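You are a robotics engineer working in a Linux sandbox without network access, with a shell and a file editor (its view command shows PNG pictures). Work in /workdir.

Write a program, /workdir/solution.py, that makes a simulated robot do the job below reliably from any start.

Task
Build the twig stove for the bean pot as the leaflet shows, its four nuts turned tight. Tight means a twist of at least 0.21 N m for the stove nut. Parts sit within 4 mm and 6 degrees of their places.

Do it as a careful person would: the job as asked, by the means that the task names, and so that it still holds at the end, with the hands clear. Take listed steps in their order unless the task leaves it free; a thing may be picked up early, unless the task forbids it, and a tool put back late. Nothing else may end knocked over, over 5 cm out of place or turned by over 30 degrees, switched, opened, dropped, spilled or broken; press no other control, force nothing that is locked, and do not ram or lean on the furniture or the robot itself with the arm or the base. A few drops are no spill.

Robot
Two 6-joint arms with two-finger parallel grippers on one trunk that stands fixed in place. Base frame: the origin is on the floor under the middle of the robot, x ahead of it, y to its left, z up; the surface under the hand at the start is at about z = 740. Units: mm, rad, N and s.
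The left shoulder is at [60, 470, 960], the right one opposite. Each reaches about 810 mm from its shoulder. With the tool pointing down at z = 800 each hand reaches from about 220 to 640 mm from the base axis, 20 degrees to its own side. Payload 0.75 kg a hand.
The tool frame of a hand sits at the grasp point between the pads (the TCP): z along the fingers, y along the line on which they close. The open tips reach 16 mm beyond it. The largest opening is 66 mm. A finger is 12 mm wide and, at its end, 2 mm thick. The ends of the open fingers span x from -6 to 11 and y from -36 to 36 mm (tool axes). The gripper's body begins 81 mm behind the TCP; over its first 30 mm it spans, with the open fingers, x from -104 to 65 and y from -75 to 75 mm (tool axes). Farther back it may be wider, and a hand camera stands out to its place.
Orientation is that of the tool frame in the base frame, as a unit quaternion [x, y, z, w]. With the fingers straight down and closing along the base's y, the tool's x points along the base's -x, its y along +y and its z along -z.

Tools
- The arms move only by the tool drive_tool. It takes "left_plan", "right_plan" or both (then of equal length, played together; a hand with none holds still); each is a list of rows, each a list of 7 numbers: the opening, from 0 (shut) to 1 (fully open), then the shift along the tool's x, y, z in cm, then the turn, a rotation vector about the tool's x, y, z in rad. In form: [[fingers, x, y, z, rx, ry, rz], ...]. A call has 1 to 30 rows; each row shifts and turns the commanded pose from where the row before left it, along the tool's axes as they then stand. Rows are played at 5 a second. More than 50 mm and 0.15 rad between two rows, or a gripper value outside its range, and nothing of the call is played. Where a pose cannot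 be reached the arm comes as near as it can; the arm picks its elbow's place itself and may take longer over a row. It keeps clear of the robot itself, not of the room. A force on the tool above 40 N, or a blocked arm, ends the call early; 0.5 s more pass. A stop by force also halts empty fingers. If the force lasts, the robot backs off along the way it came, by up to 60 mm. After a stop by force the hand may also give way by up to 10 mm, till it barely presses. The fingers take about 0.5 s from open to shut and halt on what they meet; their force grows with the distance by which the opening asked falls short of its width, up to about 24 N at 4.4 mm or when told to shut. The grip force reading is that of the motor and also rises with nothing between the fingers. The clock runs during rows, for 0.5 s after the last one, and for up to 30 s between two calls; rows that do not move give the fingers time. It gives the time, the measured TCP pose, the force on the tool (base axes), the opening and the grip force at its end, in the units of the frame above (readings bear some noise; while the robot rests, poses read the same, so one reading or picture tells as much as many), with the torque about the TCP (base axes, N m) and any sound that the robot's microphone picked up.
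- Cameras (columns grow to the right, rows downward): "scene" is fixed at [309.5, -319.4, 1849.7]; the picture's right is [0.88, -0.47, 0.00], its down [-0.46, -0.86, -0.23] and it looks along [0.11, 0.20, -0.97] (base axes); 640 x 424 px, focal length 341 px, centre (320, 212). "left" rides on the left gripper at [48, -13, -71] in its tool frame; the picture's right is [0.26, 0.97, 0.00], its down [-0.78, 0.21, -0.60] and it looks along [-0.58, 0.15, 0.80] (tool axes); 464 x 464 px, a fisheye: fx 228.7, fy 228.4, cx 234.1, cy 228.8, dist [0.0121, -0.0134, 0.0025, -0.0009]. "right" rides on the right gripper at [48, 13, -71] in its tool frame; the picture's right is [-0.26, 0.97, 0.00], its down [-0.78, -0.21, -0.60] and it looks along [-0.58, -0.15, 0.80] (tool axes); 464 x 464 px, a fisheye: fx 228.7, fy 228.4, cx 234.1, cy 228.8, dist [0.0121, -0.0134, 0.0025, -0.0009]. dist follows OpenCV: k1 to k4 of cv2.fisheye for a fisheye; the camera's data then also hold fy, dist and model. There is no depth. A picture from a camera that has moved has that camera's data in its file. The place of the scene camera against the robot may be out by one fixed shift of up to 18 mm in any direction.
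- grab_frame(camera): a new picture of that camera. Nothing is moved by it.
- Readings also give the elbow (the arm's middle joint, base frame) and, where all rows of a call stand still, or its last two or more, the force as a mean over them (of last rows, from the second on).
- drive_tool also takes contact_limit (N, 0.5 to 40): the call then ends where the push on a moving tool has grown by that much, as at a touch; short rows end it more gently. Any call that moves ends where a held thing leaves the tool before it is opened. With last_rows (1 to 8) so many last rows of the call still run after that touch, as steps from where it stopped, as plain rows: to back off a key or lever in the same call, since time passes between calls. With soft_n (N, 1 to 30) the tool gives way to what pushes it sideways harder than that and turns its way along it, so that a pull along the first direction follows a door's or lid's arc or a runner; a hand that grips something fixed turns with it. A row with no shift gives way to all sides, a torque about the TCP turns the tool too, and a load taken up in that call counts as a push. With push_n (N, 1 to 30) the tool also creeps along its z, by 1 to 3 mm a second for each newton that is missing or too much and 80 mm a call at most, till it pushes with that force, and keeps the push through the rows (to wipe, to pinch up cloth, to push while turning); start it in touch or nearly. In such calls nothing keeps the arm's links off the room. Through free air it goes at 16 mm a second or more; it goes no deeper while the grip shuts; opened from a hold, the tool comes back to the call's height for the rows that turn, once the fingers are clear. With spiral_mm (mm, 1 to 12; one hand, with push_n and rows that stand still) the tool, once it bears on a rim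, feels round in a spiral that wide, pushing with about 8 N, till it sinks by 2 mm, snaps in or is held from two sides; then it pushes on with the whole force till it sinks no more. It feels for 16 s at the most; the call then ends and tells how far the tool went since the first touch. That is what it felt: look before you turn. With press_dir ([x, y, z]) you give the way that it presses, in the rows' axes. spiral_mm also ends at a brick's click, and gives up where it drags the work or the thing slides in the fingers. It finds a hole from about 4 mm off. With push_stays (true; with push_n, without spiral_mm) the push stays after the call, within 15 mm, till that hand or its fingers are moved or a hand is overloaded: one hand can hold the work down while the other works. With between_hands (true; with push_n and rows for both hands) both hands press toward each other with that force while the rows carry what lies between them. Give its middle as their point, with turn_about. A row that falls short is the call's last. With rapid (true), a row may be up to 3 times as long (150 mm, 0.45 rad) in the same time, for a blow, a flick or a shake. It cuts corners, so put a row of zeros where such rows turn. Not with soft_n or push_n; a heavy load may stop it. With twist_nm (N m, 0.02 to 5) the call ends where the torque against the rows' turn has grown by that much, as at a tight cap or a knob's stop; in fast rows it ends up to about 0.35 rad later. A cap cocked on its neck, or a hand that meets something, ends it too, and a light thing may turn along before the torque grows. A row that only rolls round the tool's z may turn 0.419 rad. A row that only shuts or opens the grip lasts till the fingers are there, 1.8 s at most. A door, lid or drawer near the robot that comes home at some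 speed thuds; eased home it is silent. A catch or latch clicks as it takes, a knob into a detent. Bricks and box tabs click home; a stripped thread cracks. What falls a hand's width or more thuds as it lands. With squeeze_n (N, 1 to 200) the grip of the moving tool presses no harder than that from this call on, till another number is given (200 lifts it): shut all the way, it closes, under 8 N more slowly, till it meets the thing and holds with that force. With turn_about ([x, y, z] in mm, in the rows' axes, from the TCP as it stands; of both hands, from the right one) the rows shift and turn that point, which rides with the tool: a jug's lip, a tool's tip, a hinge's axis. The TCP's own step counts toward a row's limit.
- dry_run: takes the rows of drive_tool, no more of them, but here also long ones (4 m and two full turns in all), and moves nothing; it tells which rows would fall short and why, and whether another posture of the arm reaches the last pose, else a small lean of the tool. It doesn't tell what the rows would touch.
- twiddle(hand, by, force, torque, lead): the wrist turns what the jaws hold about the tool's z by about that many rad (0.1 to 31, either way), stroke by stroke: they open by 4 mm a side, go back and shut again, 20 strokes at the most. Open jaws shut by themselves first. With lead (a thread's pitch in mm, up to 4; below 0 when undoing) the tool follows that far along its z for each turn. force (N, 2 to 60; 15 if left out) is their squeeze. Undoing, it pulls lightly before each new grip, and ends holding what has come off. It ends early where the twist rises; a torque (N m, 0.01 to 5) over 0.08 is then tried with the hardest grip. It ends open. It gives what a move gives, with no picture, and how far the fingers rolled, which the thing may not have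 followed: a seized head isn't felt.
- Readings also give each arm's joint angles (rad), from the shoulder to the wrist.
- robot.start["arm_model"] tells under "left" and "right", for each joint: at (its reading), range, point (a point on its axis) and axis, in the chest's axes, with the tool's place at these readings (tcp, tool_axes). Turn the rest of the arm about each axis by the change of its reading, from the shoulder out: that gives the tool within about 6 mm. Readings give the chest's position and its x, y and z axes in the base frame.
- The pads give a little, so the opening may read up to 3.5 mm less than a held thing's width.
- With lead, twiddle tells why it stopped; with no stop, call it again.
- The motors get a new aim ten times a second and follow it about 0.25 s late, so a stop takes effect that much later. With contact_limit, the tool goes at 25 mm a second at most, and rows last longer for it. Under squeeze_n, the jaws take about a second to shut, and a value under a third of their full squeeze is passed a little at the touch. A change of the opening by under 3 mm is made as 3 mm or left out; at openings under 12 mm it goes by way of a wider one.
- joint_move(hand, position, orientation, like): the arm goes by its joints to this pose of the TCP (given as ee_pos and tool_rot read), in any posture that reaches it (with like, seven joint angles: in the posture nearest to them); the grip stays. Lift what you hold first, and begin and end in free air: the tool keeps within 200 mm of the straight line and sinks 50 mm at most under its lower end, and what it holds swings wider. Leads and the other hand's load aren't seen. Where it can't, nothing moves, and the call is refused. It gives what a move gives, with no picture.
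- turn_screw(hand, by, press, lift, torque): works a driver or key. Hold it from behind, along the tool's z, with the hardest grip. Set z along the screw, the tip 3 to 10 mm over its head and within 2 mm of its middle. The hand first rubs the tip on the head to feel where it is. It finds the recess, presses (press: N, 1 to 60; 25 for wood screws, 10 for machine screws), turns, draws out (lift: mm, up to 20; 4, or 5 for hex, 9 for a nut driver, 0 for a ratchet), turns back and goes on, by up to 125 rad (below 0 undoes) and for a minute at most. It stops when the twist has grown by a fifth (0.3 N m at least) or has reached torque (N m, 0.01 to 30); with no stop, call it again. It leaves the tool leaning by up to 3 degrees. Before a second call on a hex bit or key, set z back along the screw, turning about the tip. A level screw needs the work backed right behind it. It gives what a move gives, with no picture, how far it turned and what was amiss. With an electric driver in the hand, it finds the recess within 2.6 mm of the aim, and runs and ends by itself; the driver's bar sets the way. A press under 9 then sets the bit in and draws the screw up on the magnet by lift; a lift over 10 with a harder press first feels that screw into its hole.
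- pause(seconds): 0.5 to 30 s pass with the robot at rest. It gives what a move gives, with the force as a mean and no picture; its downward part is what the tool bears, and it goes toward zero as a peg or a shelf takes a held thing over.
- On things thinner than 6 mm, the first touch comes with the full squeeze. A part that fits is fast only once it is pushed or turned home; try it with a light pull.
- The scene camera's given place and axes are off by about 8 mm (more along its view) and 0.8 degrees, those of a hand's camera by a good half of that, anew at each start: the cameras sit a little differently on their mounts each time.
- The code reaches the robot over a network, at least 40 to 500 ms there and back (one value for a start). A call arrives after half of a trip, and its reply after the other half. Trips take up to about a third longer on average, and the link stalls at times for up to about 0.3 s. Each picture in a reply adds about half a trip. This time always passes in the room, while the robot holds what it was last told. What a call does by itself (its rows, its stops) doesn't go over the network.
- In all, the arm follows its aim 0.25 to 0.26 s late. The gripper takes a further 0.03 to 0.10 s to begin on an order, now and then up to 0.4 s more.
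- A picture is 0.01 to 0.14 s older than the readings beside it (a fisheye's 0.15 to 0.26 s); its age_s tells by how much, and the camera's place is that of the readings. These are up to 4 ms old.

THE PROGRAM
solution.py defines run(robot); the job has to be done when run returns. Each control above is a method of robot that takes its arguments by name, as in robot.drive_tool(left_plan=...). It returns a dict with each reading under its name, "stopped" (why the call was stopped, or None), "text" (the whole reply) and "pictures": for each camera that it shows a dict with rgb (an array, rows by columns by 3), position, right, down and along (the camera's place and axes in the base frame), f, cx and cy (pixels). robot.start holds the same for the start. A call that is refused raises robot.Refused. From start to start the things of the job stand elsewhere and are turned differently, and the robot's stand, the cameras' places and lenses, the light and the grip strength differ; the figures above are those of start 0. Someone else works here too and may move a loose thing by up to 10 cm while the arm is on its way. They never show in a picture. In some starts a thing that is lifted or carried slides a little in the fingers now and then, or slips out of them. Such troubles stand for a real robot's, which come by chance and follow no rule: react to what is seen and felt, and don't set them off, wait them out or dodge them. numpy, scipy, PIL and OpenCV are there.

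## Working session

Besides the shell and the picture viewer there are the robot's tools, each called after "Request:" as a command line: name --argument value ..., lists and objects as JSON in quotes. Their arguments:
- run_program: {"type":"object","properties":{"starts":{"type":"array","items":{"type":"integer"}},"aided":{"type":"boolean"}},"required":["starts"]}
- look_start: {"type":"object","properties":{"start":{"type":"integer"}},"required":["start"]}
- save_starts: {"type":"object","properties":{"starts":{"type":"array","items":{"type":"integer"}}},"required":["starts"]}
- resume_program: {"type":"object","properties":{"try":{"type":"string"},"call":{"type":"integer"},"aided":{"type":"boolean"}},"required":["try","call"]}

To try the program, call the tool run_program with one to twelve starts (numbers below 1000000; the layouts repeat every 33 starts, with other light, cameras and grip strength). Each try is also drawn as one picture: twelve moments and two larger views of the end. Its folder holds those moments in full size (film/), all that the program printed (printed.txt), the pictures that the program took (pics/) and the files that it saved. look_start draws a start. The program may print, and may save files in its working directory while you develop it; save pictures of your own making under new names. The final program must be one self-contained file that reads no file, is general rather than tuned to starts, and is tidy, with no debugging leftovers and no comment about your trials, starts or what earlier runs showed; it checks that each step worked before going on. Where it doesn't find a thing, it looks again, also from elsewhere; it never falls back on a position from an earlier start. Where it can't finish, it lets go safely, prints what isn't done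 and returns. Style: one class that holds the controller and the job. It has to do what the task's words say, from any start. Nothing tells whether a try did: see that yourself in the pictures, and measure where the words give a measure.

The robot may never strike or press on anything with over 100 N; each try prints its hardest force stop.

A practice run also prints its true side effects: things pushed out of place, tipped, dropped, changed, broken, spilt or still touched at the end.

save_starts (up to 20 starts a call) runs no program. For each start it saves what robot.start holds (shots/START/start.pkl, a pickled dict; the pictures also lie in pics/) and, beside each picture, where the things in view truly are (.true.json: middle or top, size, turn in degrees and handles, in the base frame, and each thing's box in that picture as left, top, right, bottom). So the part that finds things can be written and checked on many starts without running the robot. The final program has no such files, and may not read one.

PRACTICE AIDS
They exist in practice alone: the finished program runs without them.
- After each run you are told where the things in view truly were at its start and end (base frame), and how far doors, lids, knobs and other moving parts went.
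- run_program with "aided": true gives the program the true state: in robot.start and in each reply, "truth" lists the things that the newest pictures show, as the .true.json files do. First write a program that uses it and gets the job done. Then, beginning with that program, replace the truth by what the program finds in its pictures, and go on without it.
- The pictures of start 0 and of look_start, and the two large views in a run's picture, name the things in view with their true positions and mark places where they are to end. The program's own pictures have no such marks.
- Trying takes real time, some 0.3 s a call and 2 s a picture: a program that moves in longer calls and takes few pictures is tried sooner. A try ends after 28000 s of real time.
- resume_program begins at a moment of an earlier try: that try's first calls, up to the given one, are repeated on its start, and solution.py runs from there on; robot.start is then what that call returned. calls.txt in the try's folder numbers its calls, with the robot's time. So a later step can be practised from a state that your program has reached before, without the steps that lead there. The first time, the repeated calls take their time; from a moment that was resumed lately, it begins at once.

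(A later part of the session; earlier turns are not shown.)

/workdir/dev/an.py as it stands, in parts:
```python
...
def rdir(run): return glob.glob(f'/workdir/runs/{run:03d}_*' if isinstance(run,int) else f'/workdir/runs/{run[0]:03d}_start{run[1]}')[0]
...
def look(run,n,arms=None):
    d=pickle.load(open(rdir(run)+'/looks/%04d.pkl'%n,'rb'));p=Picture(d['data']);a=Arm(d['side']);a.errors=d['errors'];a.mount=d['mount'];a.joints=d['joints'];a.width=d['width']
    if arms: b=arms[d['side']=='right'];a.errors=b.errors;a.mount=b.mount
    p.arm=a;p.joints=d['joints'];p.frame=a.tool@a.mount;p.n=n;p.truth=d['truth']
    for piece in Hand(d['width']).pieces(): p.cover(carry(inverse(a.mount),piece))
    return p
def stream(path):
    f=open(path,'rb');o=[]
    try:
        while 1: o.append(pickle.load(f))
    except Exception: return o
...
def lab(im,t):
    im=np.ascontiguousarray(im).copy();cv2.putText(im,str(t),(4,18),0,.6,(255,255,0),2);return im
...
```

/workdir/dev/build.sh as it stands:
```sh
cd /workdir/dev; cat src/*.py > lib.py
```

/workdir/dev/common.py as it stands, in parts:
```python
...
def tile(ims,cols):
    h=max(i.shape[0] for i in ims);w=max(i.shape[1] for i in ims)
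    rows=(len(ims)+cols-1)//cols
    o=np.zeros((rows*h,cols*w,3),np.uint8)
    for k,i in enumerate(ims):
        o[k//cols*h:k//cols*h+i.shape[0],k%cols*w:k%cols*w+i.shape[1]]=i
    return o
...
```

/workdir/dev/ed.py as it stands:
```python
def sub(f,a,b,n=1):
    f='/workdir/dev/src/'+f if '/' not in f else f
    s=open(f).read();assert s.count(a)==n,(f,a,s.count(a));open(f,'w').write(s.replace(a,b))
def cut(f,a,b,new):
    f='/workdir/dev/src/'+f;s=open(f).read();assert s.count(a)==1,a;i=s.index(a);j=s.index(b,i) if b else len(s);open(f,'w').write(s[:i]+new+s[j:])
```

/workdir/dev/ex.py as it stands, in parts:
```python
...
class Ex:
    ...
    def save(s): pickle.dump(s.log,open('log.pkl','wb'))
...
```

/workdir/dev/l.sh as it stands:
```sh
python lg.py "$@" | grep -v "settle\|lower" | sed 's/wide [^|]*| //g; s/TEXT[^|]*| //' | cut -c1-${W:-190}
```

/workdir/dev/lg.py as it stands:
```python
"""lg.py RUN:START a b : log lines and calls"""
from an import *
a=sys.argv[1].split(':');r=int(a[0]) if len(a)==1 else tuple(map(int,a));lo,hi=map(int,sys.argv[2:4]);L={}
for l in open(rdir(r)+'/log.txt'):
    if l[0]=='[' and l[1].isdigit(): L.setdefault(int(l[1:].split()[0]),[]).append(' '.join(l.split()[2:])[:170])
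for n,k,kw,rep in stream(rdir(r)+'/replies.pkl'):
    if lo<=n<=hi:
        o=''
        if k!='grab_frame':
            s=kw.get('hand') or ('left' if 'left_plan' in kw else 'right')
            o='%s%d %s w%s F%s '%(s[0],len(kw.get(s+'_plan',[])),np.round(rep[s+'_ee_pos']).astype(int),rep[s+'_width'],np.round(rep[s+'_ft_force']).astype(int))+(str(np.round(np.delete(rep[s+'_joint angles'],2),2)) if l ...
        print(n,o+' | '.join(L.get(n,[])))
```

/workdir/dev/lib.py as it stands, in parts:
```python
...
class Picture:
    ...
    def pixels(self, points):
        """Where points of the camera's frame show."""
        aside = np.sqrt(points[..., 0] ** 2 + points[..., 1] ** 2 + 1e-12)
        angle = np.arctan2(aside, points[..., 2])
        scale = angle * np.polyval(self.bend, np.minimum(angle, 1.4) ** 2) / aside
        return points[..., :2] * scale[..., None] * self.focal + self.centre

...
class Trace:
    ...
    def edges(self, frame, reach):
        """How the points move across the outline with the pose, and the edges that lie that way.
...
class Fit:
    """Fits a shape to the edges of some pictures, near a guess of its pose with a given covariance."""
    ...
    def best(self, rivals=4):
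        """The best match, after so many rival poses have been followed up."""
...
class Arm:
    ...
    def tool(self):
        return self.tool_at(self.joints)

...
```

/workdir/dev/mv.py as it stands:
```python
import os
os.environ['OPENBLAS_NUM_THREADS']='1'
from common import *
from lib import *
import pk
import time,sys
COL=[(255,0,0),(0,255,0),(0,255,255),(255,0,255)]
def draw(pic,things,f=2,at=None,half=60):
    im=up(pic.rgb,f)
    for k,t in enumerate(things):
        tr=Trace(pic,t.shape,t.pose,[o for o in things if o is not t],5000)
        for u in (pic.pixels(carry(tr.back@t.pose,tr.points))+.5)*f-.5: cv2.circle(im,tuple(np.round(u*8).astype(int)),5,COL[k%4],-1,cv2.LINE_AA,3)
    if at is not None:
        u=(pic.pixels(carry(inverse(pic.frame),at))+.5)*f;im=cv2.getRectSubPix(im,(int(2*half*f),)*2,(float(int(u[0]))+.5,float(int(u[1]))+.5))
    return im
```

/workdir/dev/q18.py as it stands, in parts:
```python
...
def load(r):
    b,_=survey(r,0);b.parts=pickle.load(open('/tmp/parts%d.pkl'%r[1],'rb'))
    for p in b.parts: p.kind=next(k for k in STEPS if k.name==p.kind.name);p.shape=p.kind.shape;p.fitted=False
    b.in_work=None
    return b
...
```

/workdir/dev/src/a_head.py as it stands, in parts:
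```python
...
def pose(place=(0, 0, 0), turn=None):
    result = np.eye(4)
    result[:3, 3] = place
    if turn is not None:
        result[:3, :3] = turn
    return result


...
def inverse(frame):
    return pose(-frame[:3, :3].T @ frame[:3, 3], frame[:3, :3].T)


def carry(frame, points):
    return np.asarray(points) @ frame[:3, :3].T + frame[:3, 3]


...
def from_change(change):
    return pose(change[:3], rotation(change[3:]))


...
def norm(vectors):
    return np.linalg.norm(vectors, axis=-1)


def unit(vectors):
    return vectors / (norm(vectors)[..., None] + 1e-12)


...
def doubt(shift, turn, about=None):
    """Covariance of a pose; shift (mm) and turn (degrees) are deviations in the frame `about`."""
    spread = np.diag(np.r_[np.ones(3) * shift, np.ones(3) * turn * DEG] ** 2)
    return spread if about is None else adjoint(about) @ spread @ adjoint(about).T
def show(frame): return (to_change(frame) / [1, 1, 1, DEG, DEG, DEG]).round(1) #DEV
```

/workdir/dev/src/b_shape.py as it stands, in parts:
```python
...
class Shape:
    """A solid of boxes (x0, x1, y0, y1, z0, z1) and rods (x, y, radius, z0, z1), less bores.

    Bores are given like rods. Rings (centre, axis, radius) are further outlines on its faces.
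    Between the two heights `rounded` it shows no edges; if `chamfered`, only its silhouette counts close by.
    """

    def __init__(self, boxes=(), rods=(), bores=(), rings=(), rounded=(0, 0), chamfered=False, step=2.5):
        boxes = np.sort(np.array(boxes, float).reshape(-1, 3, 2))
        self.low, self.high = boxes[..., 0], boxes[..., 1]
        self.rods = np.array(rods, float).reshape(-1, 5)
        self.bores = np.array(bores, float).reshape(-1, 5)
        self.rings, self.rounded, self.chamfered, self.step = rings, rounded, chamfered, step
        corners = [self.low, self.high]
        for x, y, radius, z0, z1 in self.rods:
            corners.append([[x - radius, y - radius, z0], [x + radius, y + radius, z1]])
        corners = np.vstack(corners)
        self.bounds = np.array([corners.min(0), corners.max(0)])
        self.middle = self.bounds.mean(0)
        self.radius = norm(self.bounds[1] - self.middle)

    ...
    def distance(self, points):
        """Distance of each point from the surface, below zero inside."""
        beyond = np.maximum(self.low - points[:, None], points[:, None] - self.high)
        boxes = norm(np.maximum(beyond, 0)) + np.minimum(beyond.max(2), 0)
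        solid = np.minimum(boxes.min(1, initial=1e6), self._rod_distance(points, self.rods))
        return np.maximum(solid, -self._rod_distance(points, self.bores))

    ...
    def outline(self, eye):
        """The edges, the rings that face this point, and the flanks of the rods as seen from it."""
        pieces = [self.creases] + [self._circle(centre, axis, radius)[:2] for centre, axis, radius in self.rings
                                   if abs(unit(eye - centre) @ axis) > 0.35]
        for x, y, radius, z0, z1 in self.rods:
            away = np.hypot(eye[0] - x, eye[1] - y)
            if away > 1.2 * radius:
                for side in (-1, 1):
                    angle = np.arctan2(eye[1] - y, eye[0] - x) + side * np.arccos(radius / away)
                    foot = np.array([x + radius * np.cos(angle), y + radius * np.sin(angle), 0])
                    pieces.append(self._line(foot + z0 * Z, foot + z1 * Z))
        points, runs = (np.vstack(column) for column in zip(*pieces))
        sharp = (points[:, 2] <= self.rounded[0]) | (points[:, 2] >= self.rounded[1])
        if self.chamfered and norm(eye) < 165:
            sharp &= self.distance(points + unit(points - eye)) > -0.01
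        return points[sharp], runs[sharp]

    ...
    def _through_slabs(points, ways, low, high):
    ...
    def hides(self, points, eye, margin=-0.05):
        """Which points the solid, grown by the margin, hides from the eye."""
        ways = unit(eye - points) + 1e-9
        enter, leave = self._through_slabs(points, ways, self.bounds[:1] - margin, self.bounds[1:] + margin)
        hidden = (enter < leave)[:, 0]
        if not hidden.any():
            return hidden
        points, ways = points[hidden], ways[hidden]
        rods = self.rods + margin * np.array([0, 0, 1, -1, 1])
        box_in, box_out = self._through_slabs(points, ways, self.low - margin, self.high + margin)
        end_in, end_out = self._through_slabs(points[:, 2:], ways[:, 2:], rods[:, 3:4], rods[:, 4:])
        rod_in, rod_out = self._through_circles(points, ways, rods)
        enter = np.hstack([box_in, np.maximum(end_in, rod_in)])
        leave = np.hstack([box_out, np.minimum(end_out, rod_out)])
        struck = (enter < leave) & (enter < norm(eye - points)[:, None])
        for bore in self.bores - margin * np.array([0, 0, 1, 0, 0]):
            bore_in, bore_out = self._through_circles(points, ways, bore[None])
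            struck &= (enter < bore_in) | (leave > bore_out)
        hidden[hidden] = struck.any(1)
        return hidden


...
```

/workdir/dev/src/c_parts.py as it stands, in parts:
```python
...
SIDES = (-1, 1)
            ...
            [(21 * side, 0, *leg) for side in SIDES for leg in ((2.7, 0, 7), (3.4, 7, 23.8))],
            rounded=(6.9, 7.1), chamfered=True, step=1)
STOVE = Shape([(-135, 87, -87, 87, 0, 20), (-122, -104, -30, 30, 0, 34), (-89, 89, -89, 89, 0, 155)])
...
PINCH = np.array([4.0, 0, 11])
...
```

View /workdir/view/a.png

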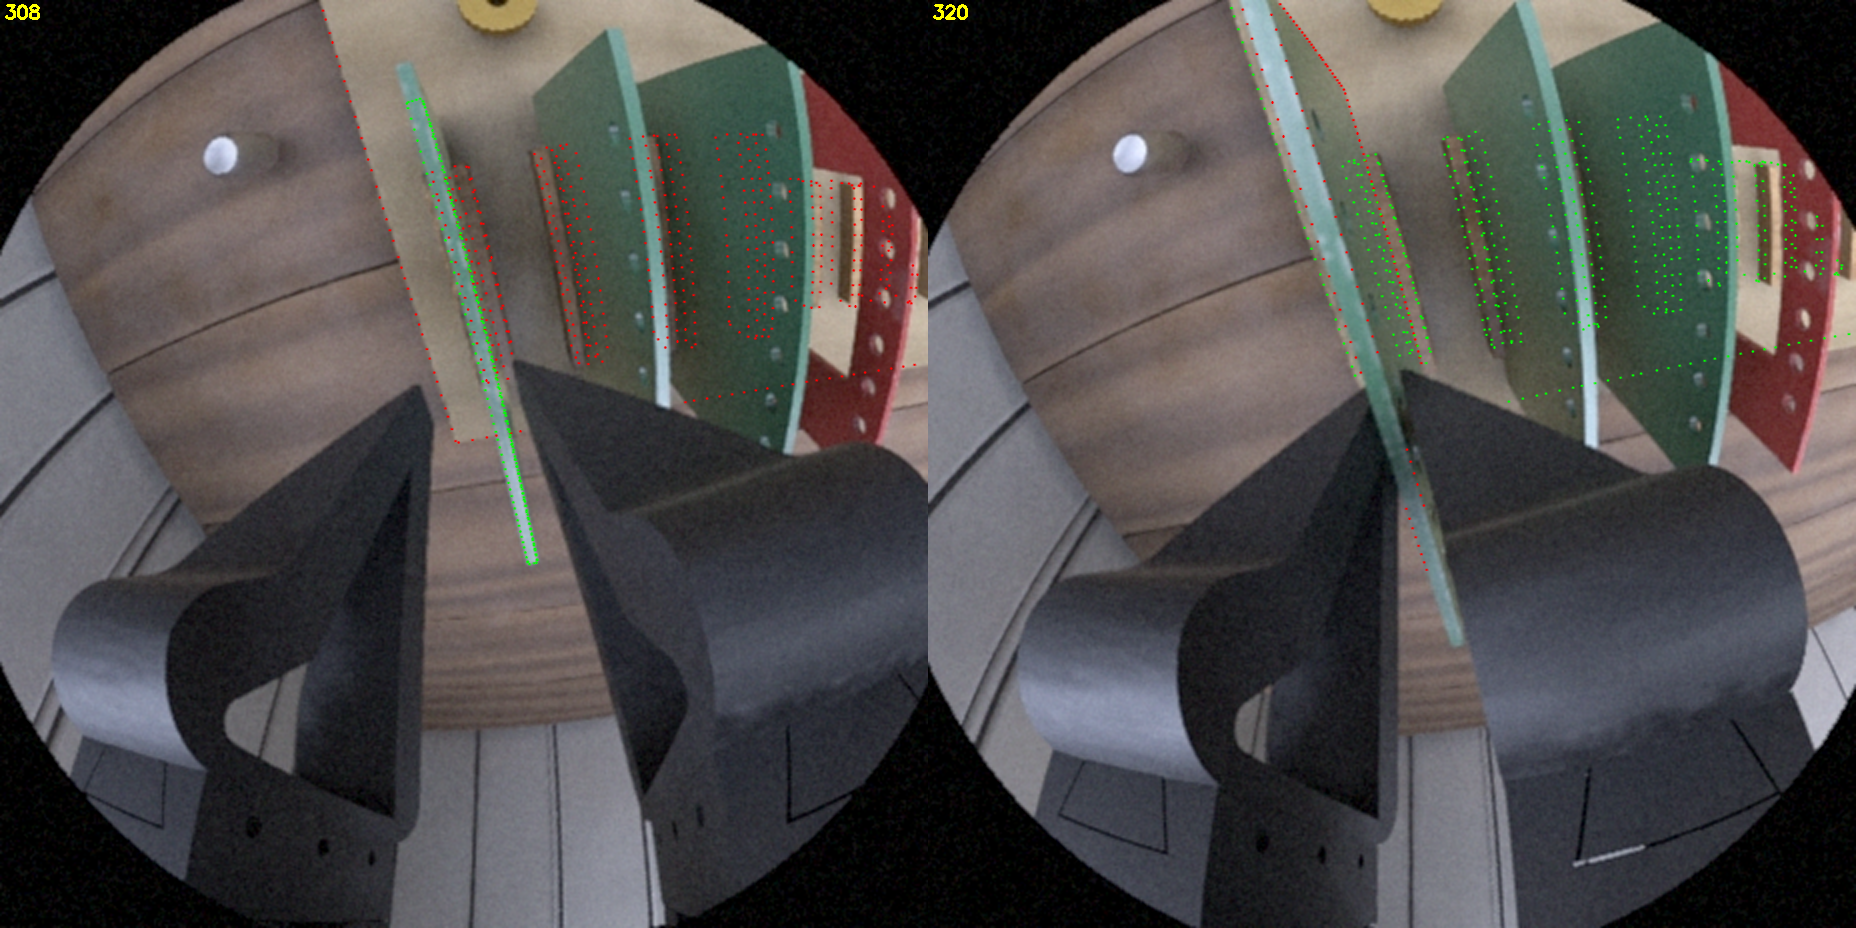

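```bash
cd /workdir/dev; cat z.py | head -20; python z.py 53:70 3 784 796 801 811 988 1034
```

```text
"""z.py RUN[:START] K n n ... : crops round the K-th fit of each look, plain and drawn"""
from an import *
a=sys.argv[1].split(':');r=int(a[0]) if len(a)==1 else tuple(map(int,a));K=int(sys.argv[2])
ms=stream(rdir(r)+'/marks.pkl');A=[];B=[]
for n in map(int,sys.argv[3:]):
    p=look(r,n);m,sh,T,share=[x for x in ms if x[0]==n][K]
    u=p.pixels(carry(T,Trace(p,sh,p.frame@T,[],900).points));c=(u.min(0)+u.max(0))/2;h=(u.max(0)-u.min(0)).max()/2+14;S=380;f=S/2/h
    M=np.array([[f,0,S/2-f*c[0]],[0,f,S/2-f*c[1]]]);im=cv2.warpAffine(np.uint8(255*(p.rgb/255.)**.75),M,(S,S),flags=cv2.INTER_CUBIC);A.append(lab(im,n))
    for v in (u-c)*f+S/2: cv2.circle(im,tuple(np.round(v*8).astype(int)),6,COL[0],-1,cv2.LINE_AA,3)
    B.append(lab(im,round(share,2)))
save('a.png',tile(A+B,len(A)))Traceback (most recent call last):
  File "/workdir/dev/z.py", line 6, in <module>
    p=look(r,n);m,sh,T,share=[x for x in ms if x[0]==n][K]
                             ~~~~~~~~~~~~~~~~~~~~~~~~~~^^^
IndexError: list index out of range
```

View /workdir/view/a.png

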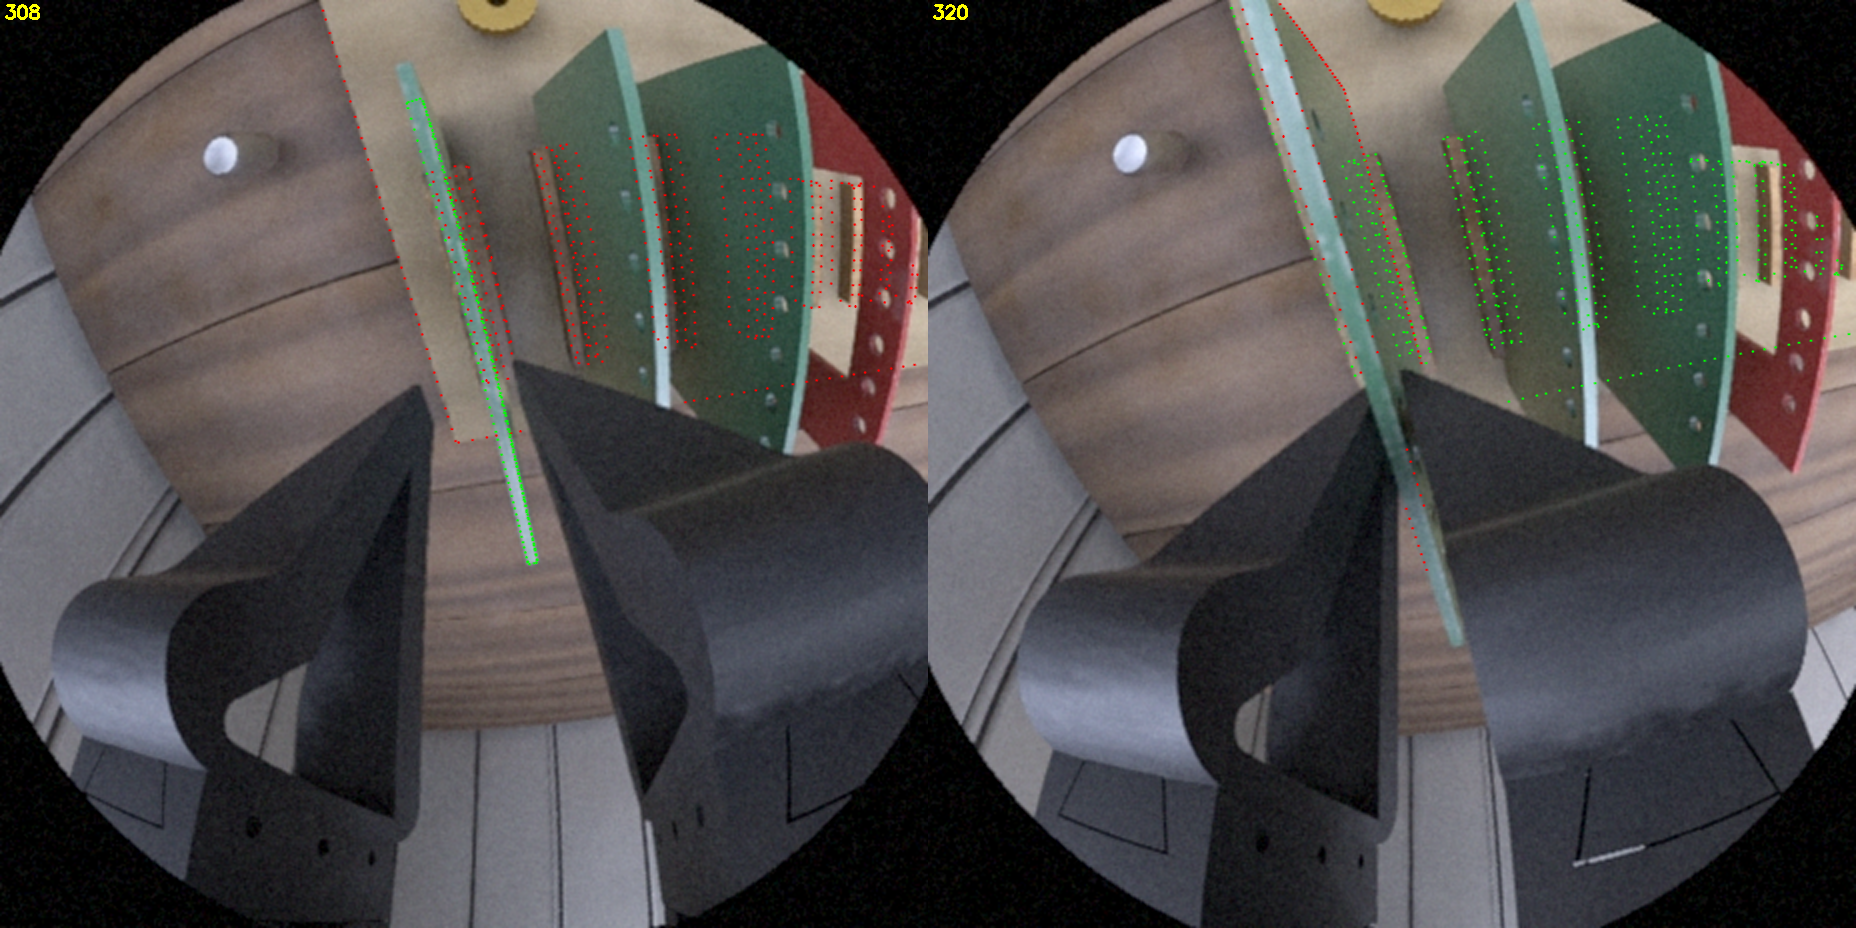

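```bash
cd /workdir/dev; sed -i 's/S=380/S=260/' z.py; python z.py 53:70 0 784 796 801 811 988 1034 && echo ok; W=150 sh l.sh 53:70 805 811; python lg.py 53:70 808 810 | cut -c1-120
```

```text
ok
807 hold 57.1 0.67 432 2.19 [ 0.9 -0.5 -3.4 -0.2 18.4 0.4] | drift 0.88 248.74 0.27 [ 0.4 0.5 0.3 -0. -0. 0.2] | drift 0.88 248.74 0.27 [ 0.4 0.5 0.3 
811 hold 57.1 0.66 429 1.71 [ 1. -0.3 -3.6 0. 18.3 0.6] | drift 0.86 252.37 0.35 [ 0.4 0.5 0.2 -0. -0. 0.2] | drift 0.86 252.37 0.35 [ 0.4 0.5 0.2 -0.
808 r1 [244  99 768] w57.1 F[ -6 -14   3] TEXT stops so far: 3, the hardest at 60 N | lower 5.0 [-1.39 -2.83 -6.68] [ -5
809 r1 [244  99 768] w57.1 F[ 5 13  4] TEXT stops so far: 3, the hardest at 60 N | lower 2.0 [-1.48 -2.73 -6.48] [ 5.3 1
810 r1 [243  97 769] w57.1 F[ 7 16  2] TEXT stops so far: 3, the hardest at 60 N | lower -1.0 [-0.72 -0.84 -6.73] [ 6.9 
```

View /workdir/view/a.png

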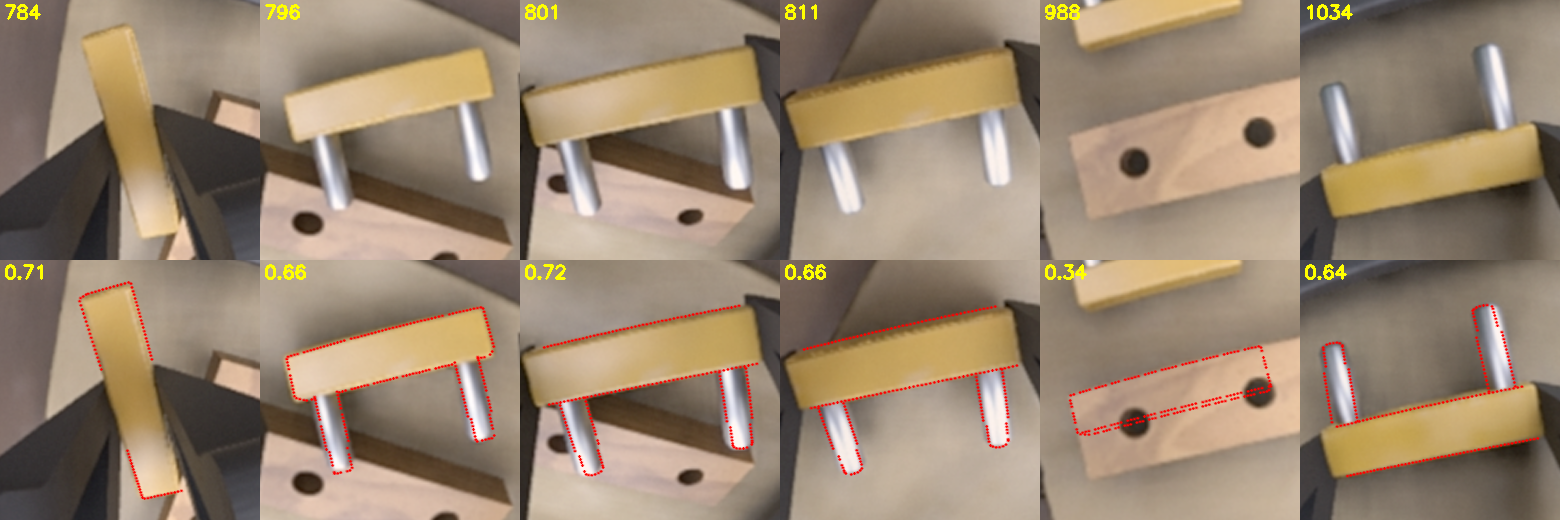

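```bash
cd /workdir/dev; cat v.py; python lg.py 53:70 979 987 | sed 's/TEXT[^|]*|//' | cut -c1-170; grep -h -A8 '"twig bar"' /workdir/shots/*/pics/*scene*.true.json 2>/dev/null | head -0; python - <<'E'
import glob,json
for f in glob.glob('/workdir/shots/*/**/*.true.json',recursive=True)[:40]:
    d=json.load(open(f));d=d if isinstance(d,list) else d.get('things',d)
    for t in d:
        if 'bar' in t['name']: print({k:v for k,v in t.items() if k!='box'});raise SystemExit
E
```

```text
"""v.py RUN[:START] n n ... : looks with their fits drawn (n<0: none drawn)"""
from an import *
a=sys.argv[1].split(':');r=int(a[0]) if len(a)==1 else tuple(map(int,a))
ms=stream(rdir(r)+'/marks.pkl');ns=[int(x) for x in sys.argv[2:]];f=2 if len(ns)<=2 else 1.4 if len(ns)<=3 else 1;ims=[]
for n in ns:
    p=look(r,abs(n));p.rgb=np.uint8(255*(p.rgb/255.)**.75);im=up(p.rgb,f)
    for k,(m,sh,T,share) in enumerate([x for x in ms if x[0]==n]):
        tr=Trace(p,sh,p.frame@T,[],900)
        for u in (p.pixels(carry(T,tr.points))+.5)*f-.5: cv2.circle(im,tuple(np.round(u*8).astype(int)),5,COL[k%4],-1,cv2.LINE_AA,3)
    ims.append(lab(im,abs(n)))
save('a.png',tile(ims,min(len(ns),4 if len(ns)>6 or len(ns)==4 else 3)))
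979 wide 0.79 0.82 [-2.3 -5.8 1.3 -9.4 3.6 1. ] | hold 57.4 0.79 247 3.15 [-4. -0. 9.8 -0.2 12. -1. ] | wide 0.57 0.57 [ 2. 1.1 6.9 0.9 -0.6 -0.2] | drift 0.57 2687.92 12
980 r1 [ 307 -469  807] w57.4 F[5 0 1] TEXT stops so far: 3, the hardest at 60 N
981 r1 [ 307 -470  806] w57.4 F[ 0  0 12]  lower 4.81 [ 1.26 0.01 -6.84] [ 0.4 -0.3 12.4]
982 r1 [ 307 -470  805] w57.4 F[-4 -2 17]  lower 1.81 [ 1.37 0.85 -5.36] [-4.4 -2.2 16.7]
983 r1 [ 307 -471  804] w57.1 F[-8 -3 27]  lower -1.19 [ 1.12 1.3 -4.89] [-8.2 -3.4 26.9]
984 r29 [ 307 -470  804] w57.1 F[ 0 -1 14]  rubbed [ 0.32 1.11 -5.64] [-0.4 -1. 14. ]
985 wide 0.79 0.81 [-3.8 1. 0.5 1.8 4.2 0.6] | hold 57.1 0.79 243 0.97 [-4.6 -0. 11. 0.1 11.9 -0.5] | wide 0.57 0.57 [ 2.5 0.9 6.2 1. -0.3 -0.2] | drift 0.57 2663.88 7.82
986 r1 [ 307 -470  804] w66.0 F[-3  0  0] TEXT stops so far: 3, the hardest at 60 N
987 r9 [ 310 -469  836] w66.0 F[ 0  0 -5] TEXT stops so far: 3, the hardest at 60 N
{'name': 'twig bar', 'centre': [360.0, -240.0, 770.0], 'size': [58.0, 12.0, 36.0], 'yaw': -109.0, 'tilt': 0, 'foot_top_z': [752.0, 788.0]}
```

```bash
cd /workdir/dev; python v.py 53:70 961 966 985 988 && python lg.py 53:70 960 978 | grep "hold\|again" | sed 's/TEXT[^|]*|//; s/wide[^|]*|//g' | cut -c1-150
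```

```text
961  again twig bar 0.7 278.54 10.35 [-1.1 1.2 -0.6 4.7 1.2 0.9]
966  hold 57.4 0.89 267 6.01 [-0.7 -0.8 1.4 0.8 -1.1 0.4] | put 4.14
969  hold 57.4 0.86 244 8.6 [-1.4 0. 4.4 0.2 12.4 -0.4] |  drift 0.45 2725.0 8.7 [ 2.8 1.3 5.3 0.8 -0.3 -0.3]
972  hold 57.4 0.78 245 9.45 [-3.8 0.3 9.5 -0.4 12.1 -1.1] |  drift 0.59 2676.88 7.38 [ 1.8 1.5 4.9 0.7 -0.4 -0.1]
```

View /workdir/view/a.png

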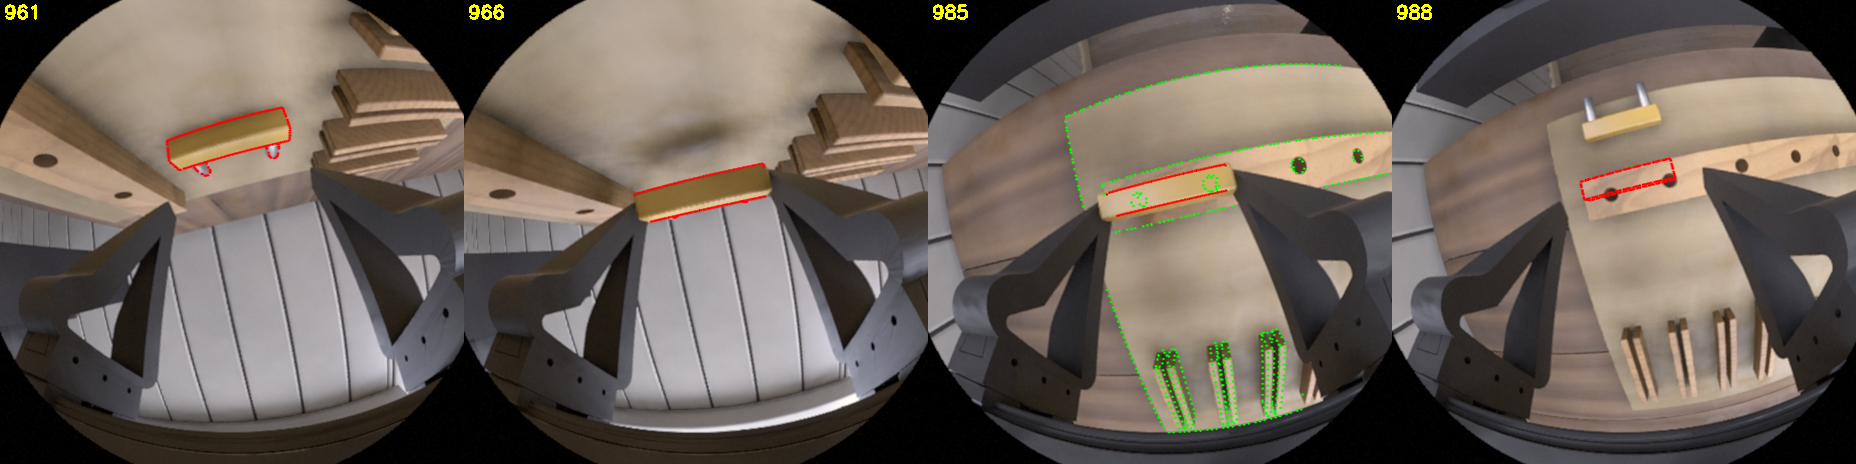

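```bash
cd /workdir/dev; cat > q31.py <<'E'
"""sequences of in-hand looks: (run, kind, grip, [n...])"""
from an import *
import re
def seqs(runs,word):
    o=[]
    for d in sorted(sum((glob.glob('/workdir/runs/%03d_*'%a) for a in runs),[])):
        r=tuple(map(int,d.split('/')[-1].split('_start')));name=None;ms=None;cur=None
        if not os.path.exists(d+'/log.txt'): continue
        for l in open(d+'/log.txt'):
            if '* move' in l: name=' '.join(l.split()[4:6])
            if 'gripped' in l: cur=None
            m=re.match(r'\[(\d+) \d+\] hold (\S+) (\S+) (\S+) (\S+) \[(.*)\]',l)
            if m and name and word in name:
                n=int(m[1]);ch=np.array(m[6].split(),float)
                if cur is None:
                    ms=ms or stream(d+'/marks.pkl');p=look(r,n);T=p.arm.mount@[x for x in ms if x[0]==n][0][2]
                    pinch=inverse(T)@pose(PINCH)@from_change(ch*[1,1,1,DEG,DEG,DEG]);cur=(r,name,pinch@pose(-PINCH),float(m[2]),[]);o.append(cur)
                cur[4].append((n,float(m[3]),ch))
    return o
if __name__=='__main__':
    S=seqs(range(44,54),'bar');pickle.dump(S,open('/tmp/bars.pkl','wb'))
    for r,_,g,w,L in S:
        eye=carry(g,Arm('right').mount[:3,3])-(0,0,30)
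        print(r,w,'view',round(np.degrees(np.arctan2(eye[1],eye[2]))),' '.join('%d:%.2f(%.0f,%.0f,%.0f)'%(n,s,c[0],c[2],c[4]) for n,s,c in L[:5]))
E
python q31.py
```

```text
(49, 34) 57.5 view 68 54:0.66(-1,2,2)
(49, 34) 57.5 view 68 93:0.70(0,0,1)
(50, 34) 13.3 view 99 47:0.68(2,-1,2) 49:0.70(3,-1,-0) 51:0.70(2,-1,1) 54:0.68(2,-1,1)
(50, 34) 57.5 view 88 903:0.71(0,3,0) 906:0.73(2,-1,-3) 911:0.70(3,-2,-8) 920:0.69(2,-2,-5)
(50, 35) 13.3 view 98 1178:0.65(-2,0,-2) 1181:0.78(-2,-0,-1) 1183:0.79(-2,-0,-1) 1188:0.76(-2,-0,-1)
(50, 35) 13.3 view 81 1200:0.67(-5,9,-6) 1203:0.67(-5,6,0) 1206:0.60(-5,6,1) 1210:0.67(-5,6,2)
(50, 35) 13.3 view 81 1221:0.67(0,-1,5) 1223:0.66(-1,2,2) 1227:0.68(0,-1,5) 1231:0.65(0,-2,6)
(50, 35) 57.1 view 78 1257:0.80(1,-2,-10) 1260:0.72(0,-2,-8) 1264:0.74(0,-2,-8) 1271:0.75(0,-2,-9) 1275:0.81(0,-1,-9)
(50, 44) 57.3 view 78 826:0.63(-1,-1,1) 829:0.72(0,-2,-2) 833:0.69(-0,-2,-0) 840:0.72(-1,-3,5) 843:0.83(-1,-2,5)
(52, 42) 57.7 view 8 1324:0.89(-0,-0,-1) 1327:0.85(0,-1,-2) 1331:0.85(0,-1,-2) 1338:0.91(1,-3,-2) 1342:0.89(-0,1,-2)
(52, 43) 57.4 view -48 1074:0.71(1,-2,-5) 1076:0.78(1,-3,-6) 1079:0.79(2,-4,-6) 1086:0.87(2,-4,-2) 1090:0.93(1,-4,-2)
(53, 67) 13.1 view 99 46:0.59(-1,-0,-3) 48:0.58(-0,-3,2) 51:0.57(-0,-3,3) 56:0.57(-0,-4,8) 59:0.58(-1,-0,4)
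(53, 67) 57.3 view 117 916:0.66(-0,-1,4) 919:0.59(-1,0,6) 921:0.61(-2,3,6) 925:0.55(-2,3,8)
(53, 67) 57.3 view 88 935:0.68(2,-4,-8) 938:0.72(-2,1,-9) 943:0.72(-2,0,-9) 950:0.70(-1,-0,-9) 952:0.70(-2,0,-9)
(53, 70) 11.2 view -8 784:0.71(2,-4,2)
(53, 70) 57.1 view 91 801:0.72(0,-3,14) 804:0.70(1,-3,18) 807:0.67(1,-3,18) 811:0.66(1,-4,18) 815:0.67(1,-3,19)
(53, 70) 57.4 view 13 966:0.89(-1,1,-1) 969:0.86(-1,4,12) 972:0.78(-4,10,12) 979:0.79(-4,10,12) 985:0.79(-5,11,12)
(53, 70) 57.4 view 88 1025:0.68(0,-3,-4) 1027:0.60(1,-5,-6) 1031:0.63(1,-5,-6) 1034:0.64(1,-5,-6) 1039:0.60(1,-5,-6)
(53, 72) 57.3 view -48 775:0.65(1,-1,-2) 778:0.73(2,-2,-2) 782:0.74(2,-2,-1) 790:0.78(2,-2,-2) 794:0.80(2,-2,-6)
(53, 88) 57.1 view -48 873:0.65(-0,-0,-1) 876:0.72(1,-2,-1) 881:0.74(1,-2,-1) 889:0.78(1,-2,-5) 894:0.84(1,-2,-6)
(53, 90) 57.1 view -48 984:0.72(-0,-3,-3) 987:0.72(1,-5,-2) 990:0.78(1,-4,-3) 997:0.79(1,-5,-1)
(53, 94) 57.3 view 8 1159:0.80(-1,0,-2) 1162:0.88(-2,2,2) 1166:0.70(-4,6,3) 1172:0.84(-4,5,5) 1175:0.88(-3,4,4)
```

```bash
cd /workdir/dev; cat > /tmp/e.py <<'E'
from ed import sub, cut
f='b_shape.py'
sub(f,'''    Between the two heights `rounded` it shows no edges; if `chamfered`, only its silhouette counts close by.''','''    Between the two heights `rounded` it shows no edges. With a `fillet`, the edges of its one box
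    are rounded by so much, and only its silhouette counts close by.''')
sub(f,'chamfered=False, step','fillet=0.0, step')
sub(f,'self.rings, self.rounded, self.chamfered, self.step = rings, rounded, chamfered, step','self.rings, self.rounded, self.fillet, self.step = rings, rounded, fillet, step')
sub(f,'''        if self.chamfered and norm(eye) < 165:
            sharp &= self.distance(points + unit(points - eye)) > -0.01
''','''        if self.fillet and norm(eye) < 165:
            sharp &= self.distance(points + unit(points - eye)) > -0.01
            core, flanks = np.clip(points, self.low + self.fillet, self.high - self.fillet), np.cross(runs, points - eye)
            flanks = unit(flanks * (flanks * (points - core)).sum(1, keepdims=True))
            points = np.where(points[:, 2:] >= self.low[0, 2], core + self.fillet * flanks, points)
''')
sub('c_parts.py','chamfered=True','fillet=1.5')
E
python - < /tmp/e.py && sh build.sh; cat > q32.py <<'E'
from an import *
from multiprocessing import Pool
S=pickle.load(open('/tmp/bars.pkl','rb'))
D=[(look(r,L[i][0]),g) for r,_,g,w,L in S for i in sorted({0,min(2,len(L)-1)})]
def model(hl=28.7,w=5.9,z0=23.8,z1=36,f=1.5,r=3.4,rt=2.7,t=7,sp=21,zb=0):
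    return Shape([(-hl,hl,-w,w,z0,z1)],[(sp*s,0,*leg) for s in SIDES for leg in ((rt,zb,t),(r,t,z0))],rounded=(t-.1,t+.1),fillet=f,step=1)
def trial(kw):
    sh=model(**kw);R=[]
    for p,g in D:
        pinch=g@pose(PINCH);m=Fit([p],sh,p.arm.tool@inverse(g),doubt((2.5,.4,2.5),(.6,5,.6),pinch),[]).best()
        R.append(np.r_[show(pose(-PINCH)@inverse(p.arm.tool)@m.pose@pinch)[[0,2,4]],m.share])
    R=np.array(R);return '%s share %.3f mean %s sd %s'%(kw,R[:,3].mean(),R[:,:3].mean(0),R[:,:3].std(0))
if __name__=='__main__':
    base=eval('dict(%s)'%sys.argv[1])
    for o in Pool(2).imap(trial,[{**base,**eval('dict(%s)'%a)} for a in sys.argv[2:]]): print(o.replace("'",''),flush=True)
E
python q32.py "" f=0.01 f=1 f=1.5 f=2 f=3 f=1.5,w=6,z0=24 f=2,w=6.1,z0=23.8,z1=36.1 f=2,hl=29 f=2,r=3.2 f=2,r=3 f=2,rt=3 f=2,rt=2.4 f=2,t=4 f=2,zb=-1 f=2,zb=1
```

```text
{f: 0.01} share 0.697 mean [ 0.01 -1.09  0.49] sd [1.5  2.92 5.07]
{f: 1} share 0.623 mean [-0.84  0.31  1.22] sd [2.1  3.08 4.69]
{f: 1.5} share 0.602 mean [-0.46 -0.18  0.55] sd [1.88 2.88 4.87]
{f: 2} share 0.620 mean [-0.7   0.36  2.01] sd [1.96 3.12 5.28]
{f: 3} share 0.607 mean [-0.83  0.62  3.09] sd [1.77 3.66 5.64]
{f: 1.5, w: 6, z0: 24} share 0.619 mean [-0.56  0.47  1.64] sd [2.14 2.82 5.24]
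{f: 2, w: 6.1, z0: 23.8, z1: 36.1} share 0.610 mean [-0.66  0.65  2.08] sd [2.09 3.03 5.94]
{f: 2, hl: 29} share 0.613 mean [-0.49  0.41  0.96] sd [2.06 2.89 5.78]
{f: 2, r: 3.2} share 0.622 mean [-0.24 -0.12  1.63] sd [1.65 2.92 5.95]
{f: 2, r: 3} share 0.621 mean [-0.34 -0.13  0.4 ] sd [1.99 3.14 6.11]
{f: 2, rt: 3} share 0.626 mean [-0.9   0.36  2.11] sd [1.65 2.91 4.6 ]
{f: 2, rt: 2.4} share 0.592 mean [-0.17 -0.2   0.43] sd [2.11 3.81 5.36]
{f: 2, t: 4} share 0.613 mean [-0.61 -0.19  1.38] sd [1.74 2.78 4.97]
{f: 2, zb: -1} share 0.598 mean [-0.85  1.09  1.19] sd [1.84 3.66 4.69]
{f: 2, zb: 1} share 0.621 mean [-0.32  0.15  1.34] sd [1.86 2.33 5.17]
```

```bash
cd /workdir/dev; cat > /tmp/e.py <<'E'
from ed import sub, cut
sub('b_shape.py','''        box_in, box_out = self._through_slabs(points, ways, self.low - margin, self.high + margin)
''','''        swell = margin - 0.3 * self.fillet
        box_in, box_out = self._through_slabs(points, ways, self.low - swell, self.high + swell)
''')
E
python - < /tmp/e.py && sh build.sh; python q32.py "" f=0.01 f=1 f=1.5 f=2 f=3 f=1.5,w=6,z0=24 f=2,w=6.1,z0=23.8,z1=36.1 f=2,hl=29 f=2,r=3.2 f=2,r=3 f=2,rt=3 f=2,t=4 f=2,zb=1
```

```text
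{f: 0.01} share 0.697 mean [ 0.01 -1.09  0.49] sd [1.5  2.92 5.07]
{f: 1} share 0.684 mean [ 0.42 -1.55 -0.38] sd [1.98 3.11 4.67]
{f: 1.5} share 0.667 mean [ 0.72 -2.08 -2.47] sd [2.29 3.6  5.55]
{f: 2} share 0.658 mean [ 0.8  -2.08 -0.06] sd [2.94 4.66 7.45]
{f: 3} share 0.611 mean [ 0.67 -1.96  1.04] sd [2.14 3.67 5.87]
{f: 1.5, w: 6, z0: 24} share 0.670 mean [ 0.84 -2.28 -2.62] sd [2.46 3.5  5.72]
{f: 2, w: 6.1, z0: 23.8, z1: 36.1} share 0.667 mean [ 0.79 -2.12 -2.57] sd [2.43 3.61 5.38]
{f: 2, hl: 29} share 0.649 mean [ 0.63 -1.33  0.1 ] sd [2.34 4.09 6.55]
{f: 2, r: 3.2} share 0.660 mean [ 0.88 -2.19 -1.21] sd [2.73 4.6  7.39]
{f: 2, r: 3} share 0.649 mean [ 1.16 -2.56 -1.7 ] sd [2.36 4.2  7.52]
{f: 2, rt: 3} share 0.650 mean [ 0.85 -2.18 -0.39] sd [2.44 4.01 6.54]
{f: 2, t: 4} share 0.663 mean [ 0.76 -2.07  0.02] sd [2.88 4.62 7.01]
{f: 2, zb: 1} share 0.665 mean [ 0.85 -2.22  0.52] sd [2.89 4.7  7.44]
```

```bash
cd /workdir/dev; python q32.py "f=0.01" w=6.1 w=5.7 z0=23.5 z0=24.1 hl=29.1 r=3.2 r=3.6 rt=3 rt=3.4 t=4 t=3,rt=2.5 zb=1 zb=2 zb=-1 sp=21.4 sp=20.6 f=0.6,w=6.1,z0=23.7,z1=36.1,hl=29 | sed 's/f: 0.01, //'
cat > /tmp/e.py <<'E'
from an import *
ims=[]
for r,n in (((50,34),906),((50,44),833),((53,70),811),((53,67),938)):
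    p=look(r,n);T=[x for x in stream(rdir(r)+'/marks.pkl') if x[0]==n][0][2]
    xs,zs=np.meshgrid(np.arange(-34,34,1/6),np.arange(44,-8,-1/6));u=p.pixels(carry(T,np.stack([xs,0*xs,zs],-1))).astype(np.float32)
    im=cv2.remap(np.uint8(255*(p.rgb/255.)**.75),u,None,cv2.INTER_CUBIC)
    for z in (0,7,23.8,36): cv2.line(im,(170,int((44-z)*6)),(240,int((44-z)*6)),(255,0,0),1)
    for x in (-24.4,-17.6,17.6,24.4): cv2.line(im,(int((x+34)*6),290),(int((x+34)*6),310),(255,0,0),1)
    ims.append(lab(im,n))
save('a.png',tile(ims,4));print('ok')
E
python - < /tmp/e.py
```

```text
{w: 6.1} share 0.701 mean [-0.1  -0.81  1.06] sd [1.48 2.43 5.45]
{w: 5.7} share 0.697 mean [ 0.26 -1.23  0.37] sd [1.67 2.56 5.44]
{z0: 23.5} share 0.701 mean [-0.2  -0.97  0.23] sd [1.57 2.73 4.4 ]
{z0: 24.1} share 0.691 mean [ 0.29 -1.32 -0.31] sd [1.57 2.72 5.4 ]
{hl: 29.1} share 0.697 mean [-0.14 -0.83  0.47] sd [1.68 2.65 4.63]
{r: 3.2} share 0.698 mean [-0.03 -1.15  0.58] sd [1.62 3.05 4.8 ]
{r: 3.6} share 0.692 mean [ 0.18 -1.33  0.25] sd [1.42 2.54 5.32]
{rt: 3} share 0.698 mean [-0.02 -0.83 -0.36] sd [1.65 2.54 4.67]
{rt: 3.4} share 0.702 mean [-0.09 -0.75 -0.5 ] sd [1.75 2.47 4.89]
{t: 4} share 0.710 mean [ 0.17 -1.28  0.17] sd [1.48 2.6  5.84]
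{t: 3, rt: 2.5} share 0.709 mean [ 0.01 -1.15  0.67] sd [1.68 2.72 5.03]
{zb: 1} share 0.702 mean [ 0.01 -1.12  1.72] sd [1.72 3.02 5.42]
{zb: 2} share 0.700 mean [ 0.19 -1.47  1.83] sd [1.68 2.68 4.83]
{zb: -1} share 0.680 mean [-0.14 -0.78 -0.16] sd [1.47 2.78 4.93]
{sp: 21.4} share 0.688 mean [-0.06 -0.92  0.58] sd [1.42 2.67 5.39]
{sp: 20.6} share 0.688 mean [ 0.05 -1.1   0.18] sd [1.48 2.49 4.5 ]
{f: 0.6, w: 6.1, z0: 23.7, z1: 36.1, hl: 29} share 0.697 mean [-0.1  -0.92 -0.  ] sd [1.51 2.71 4.71]
ok
```

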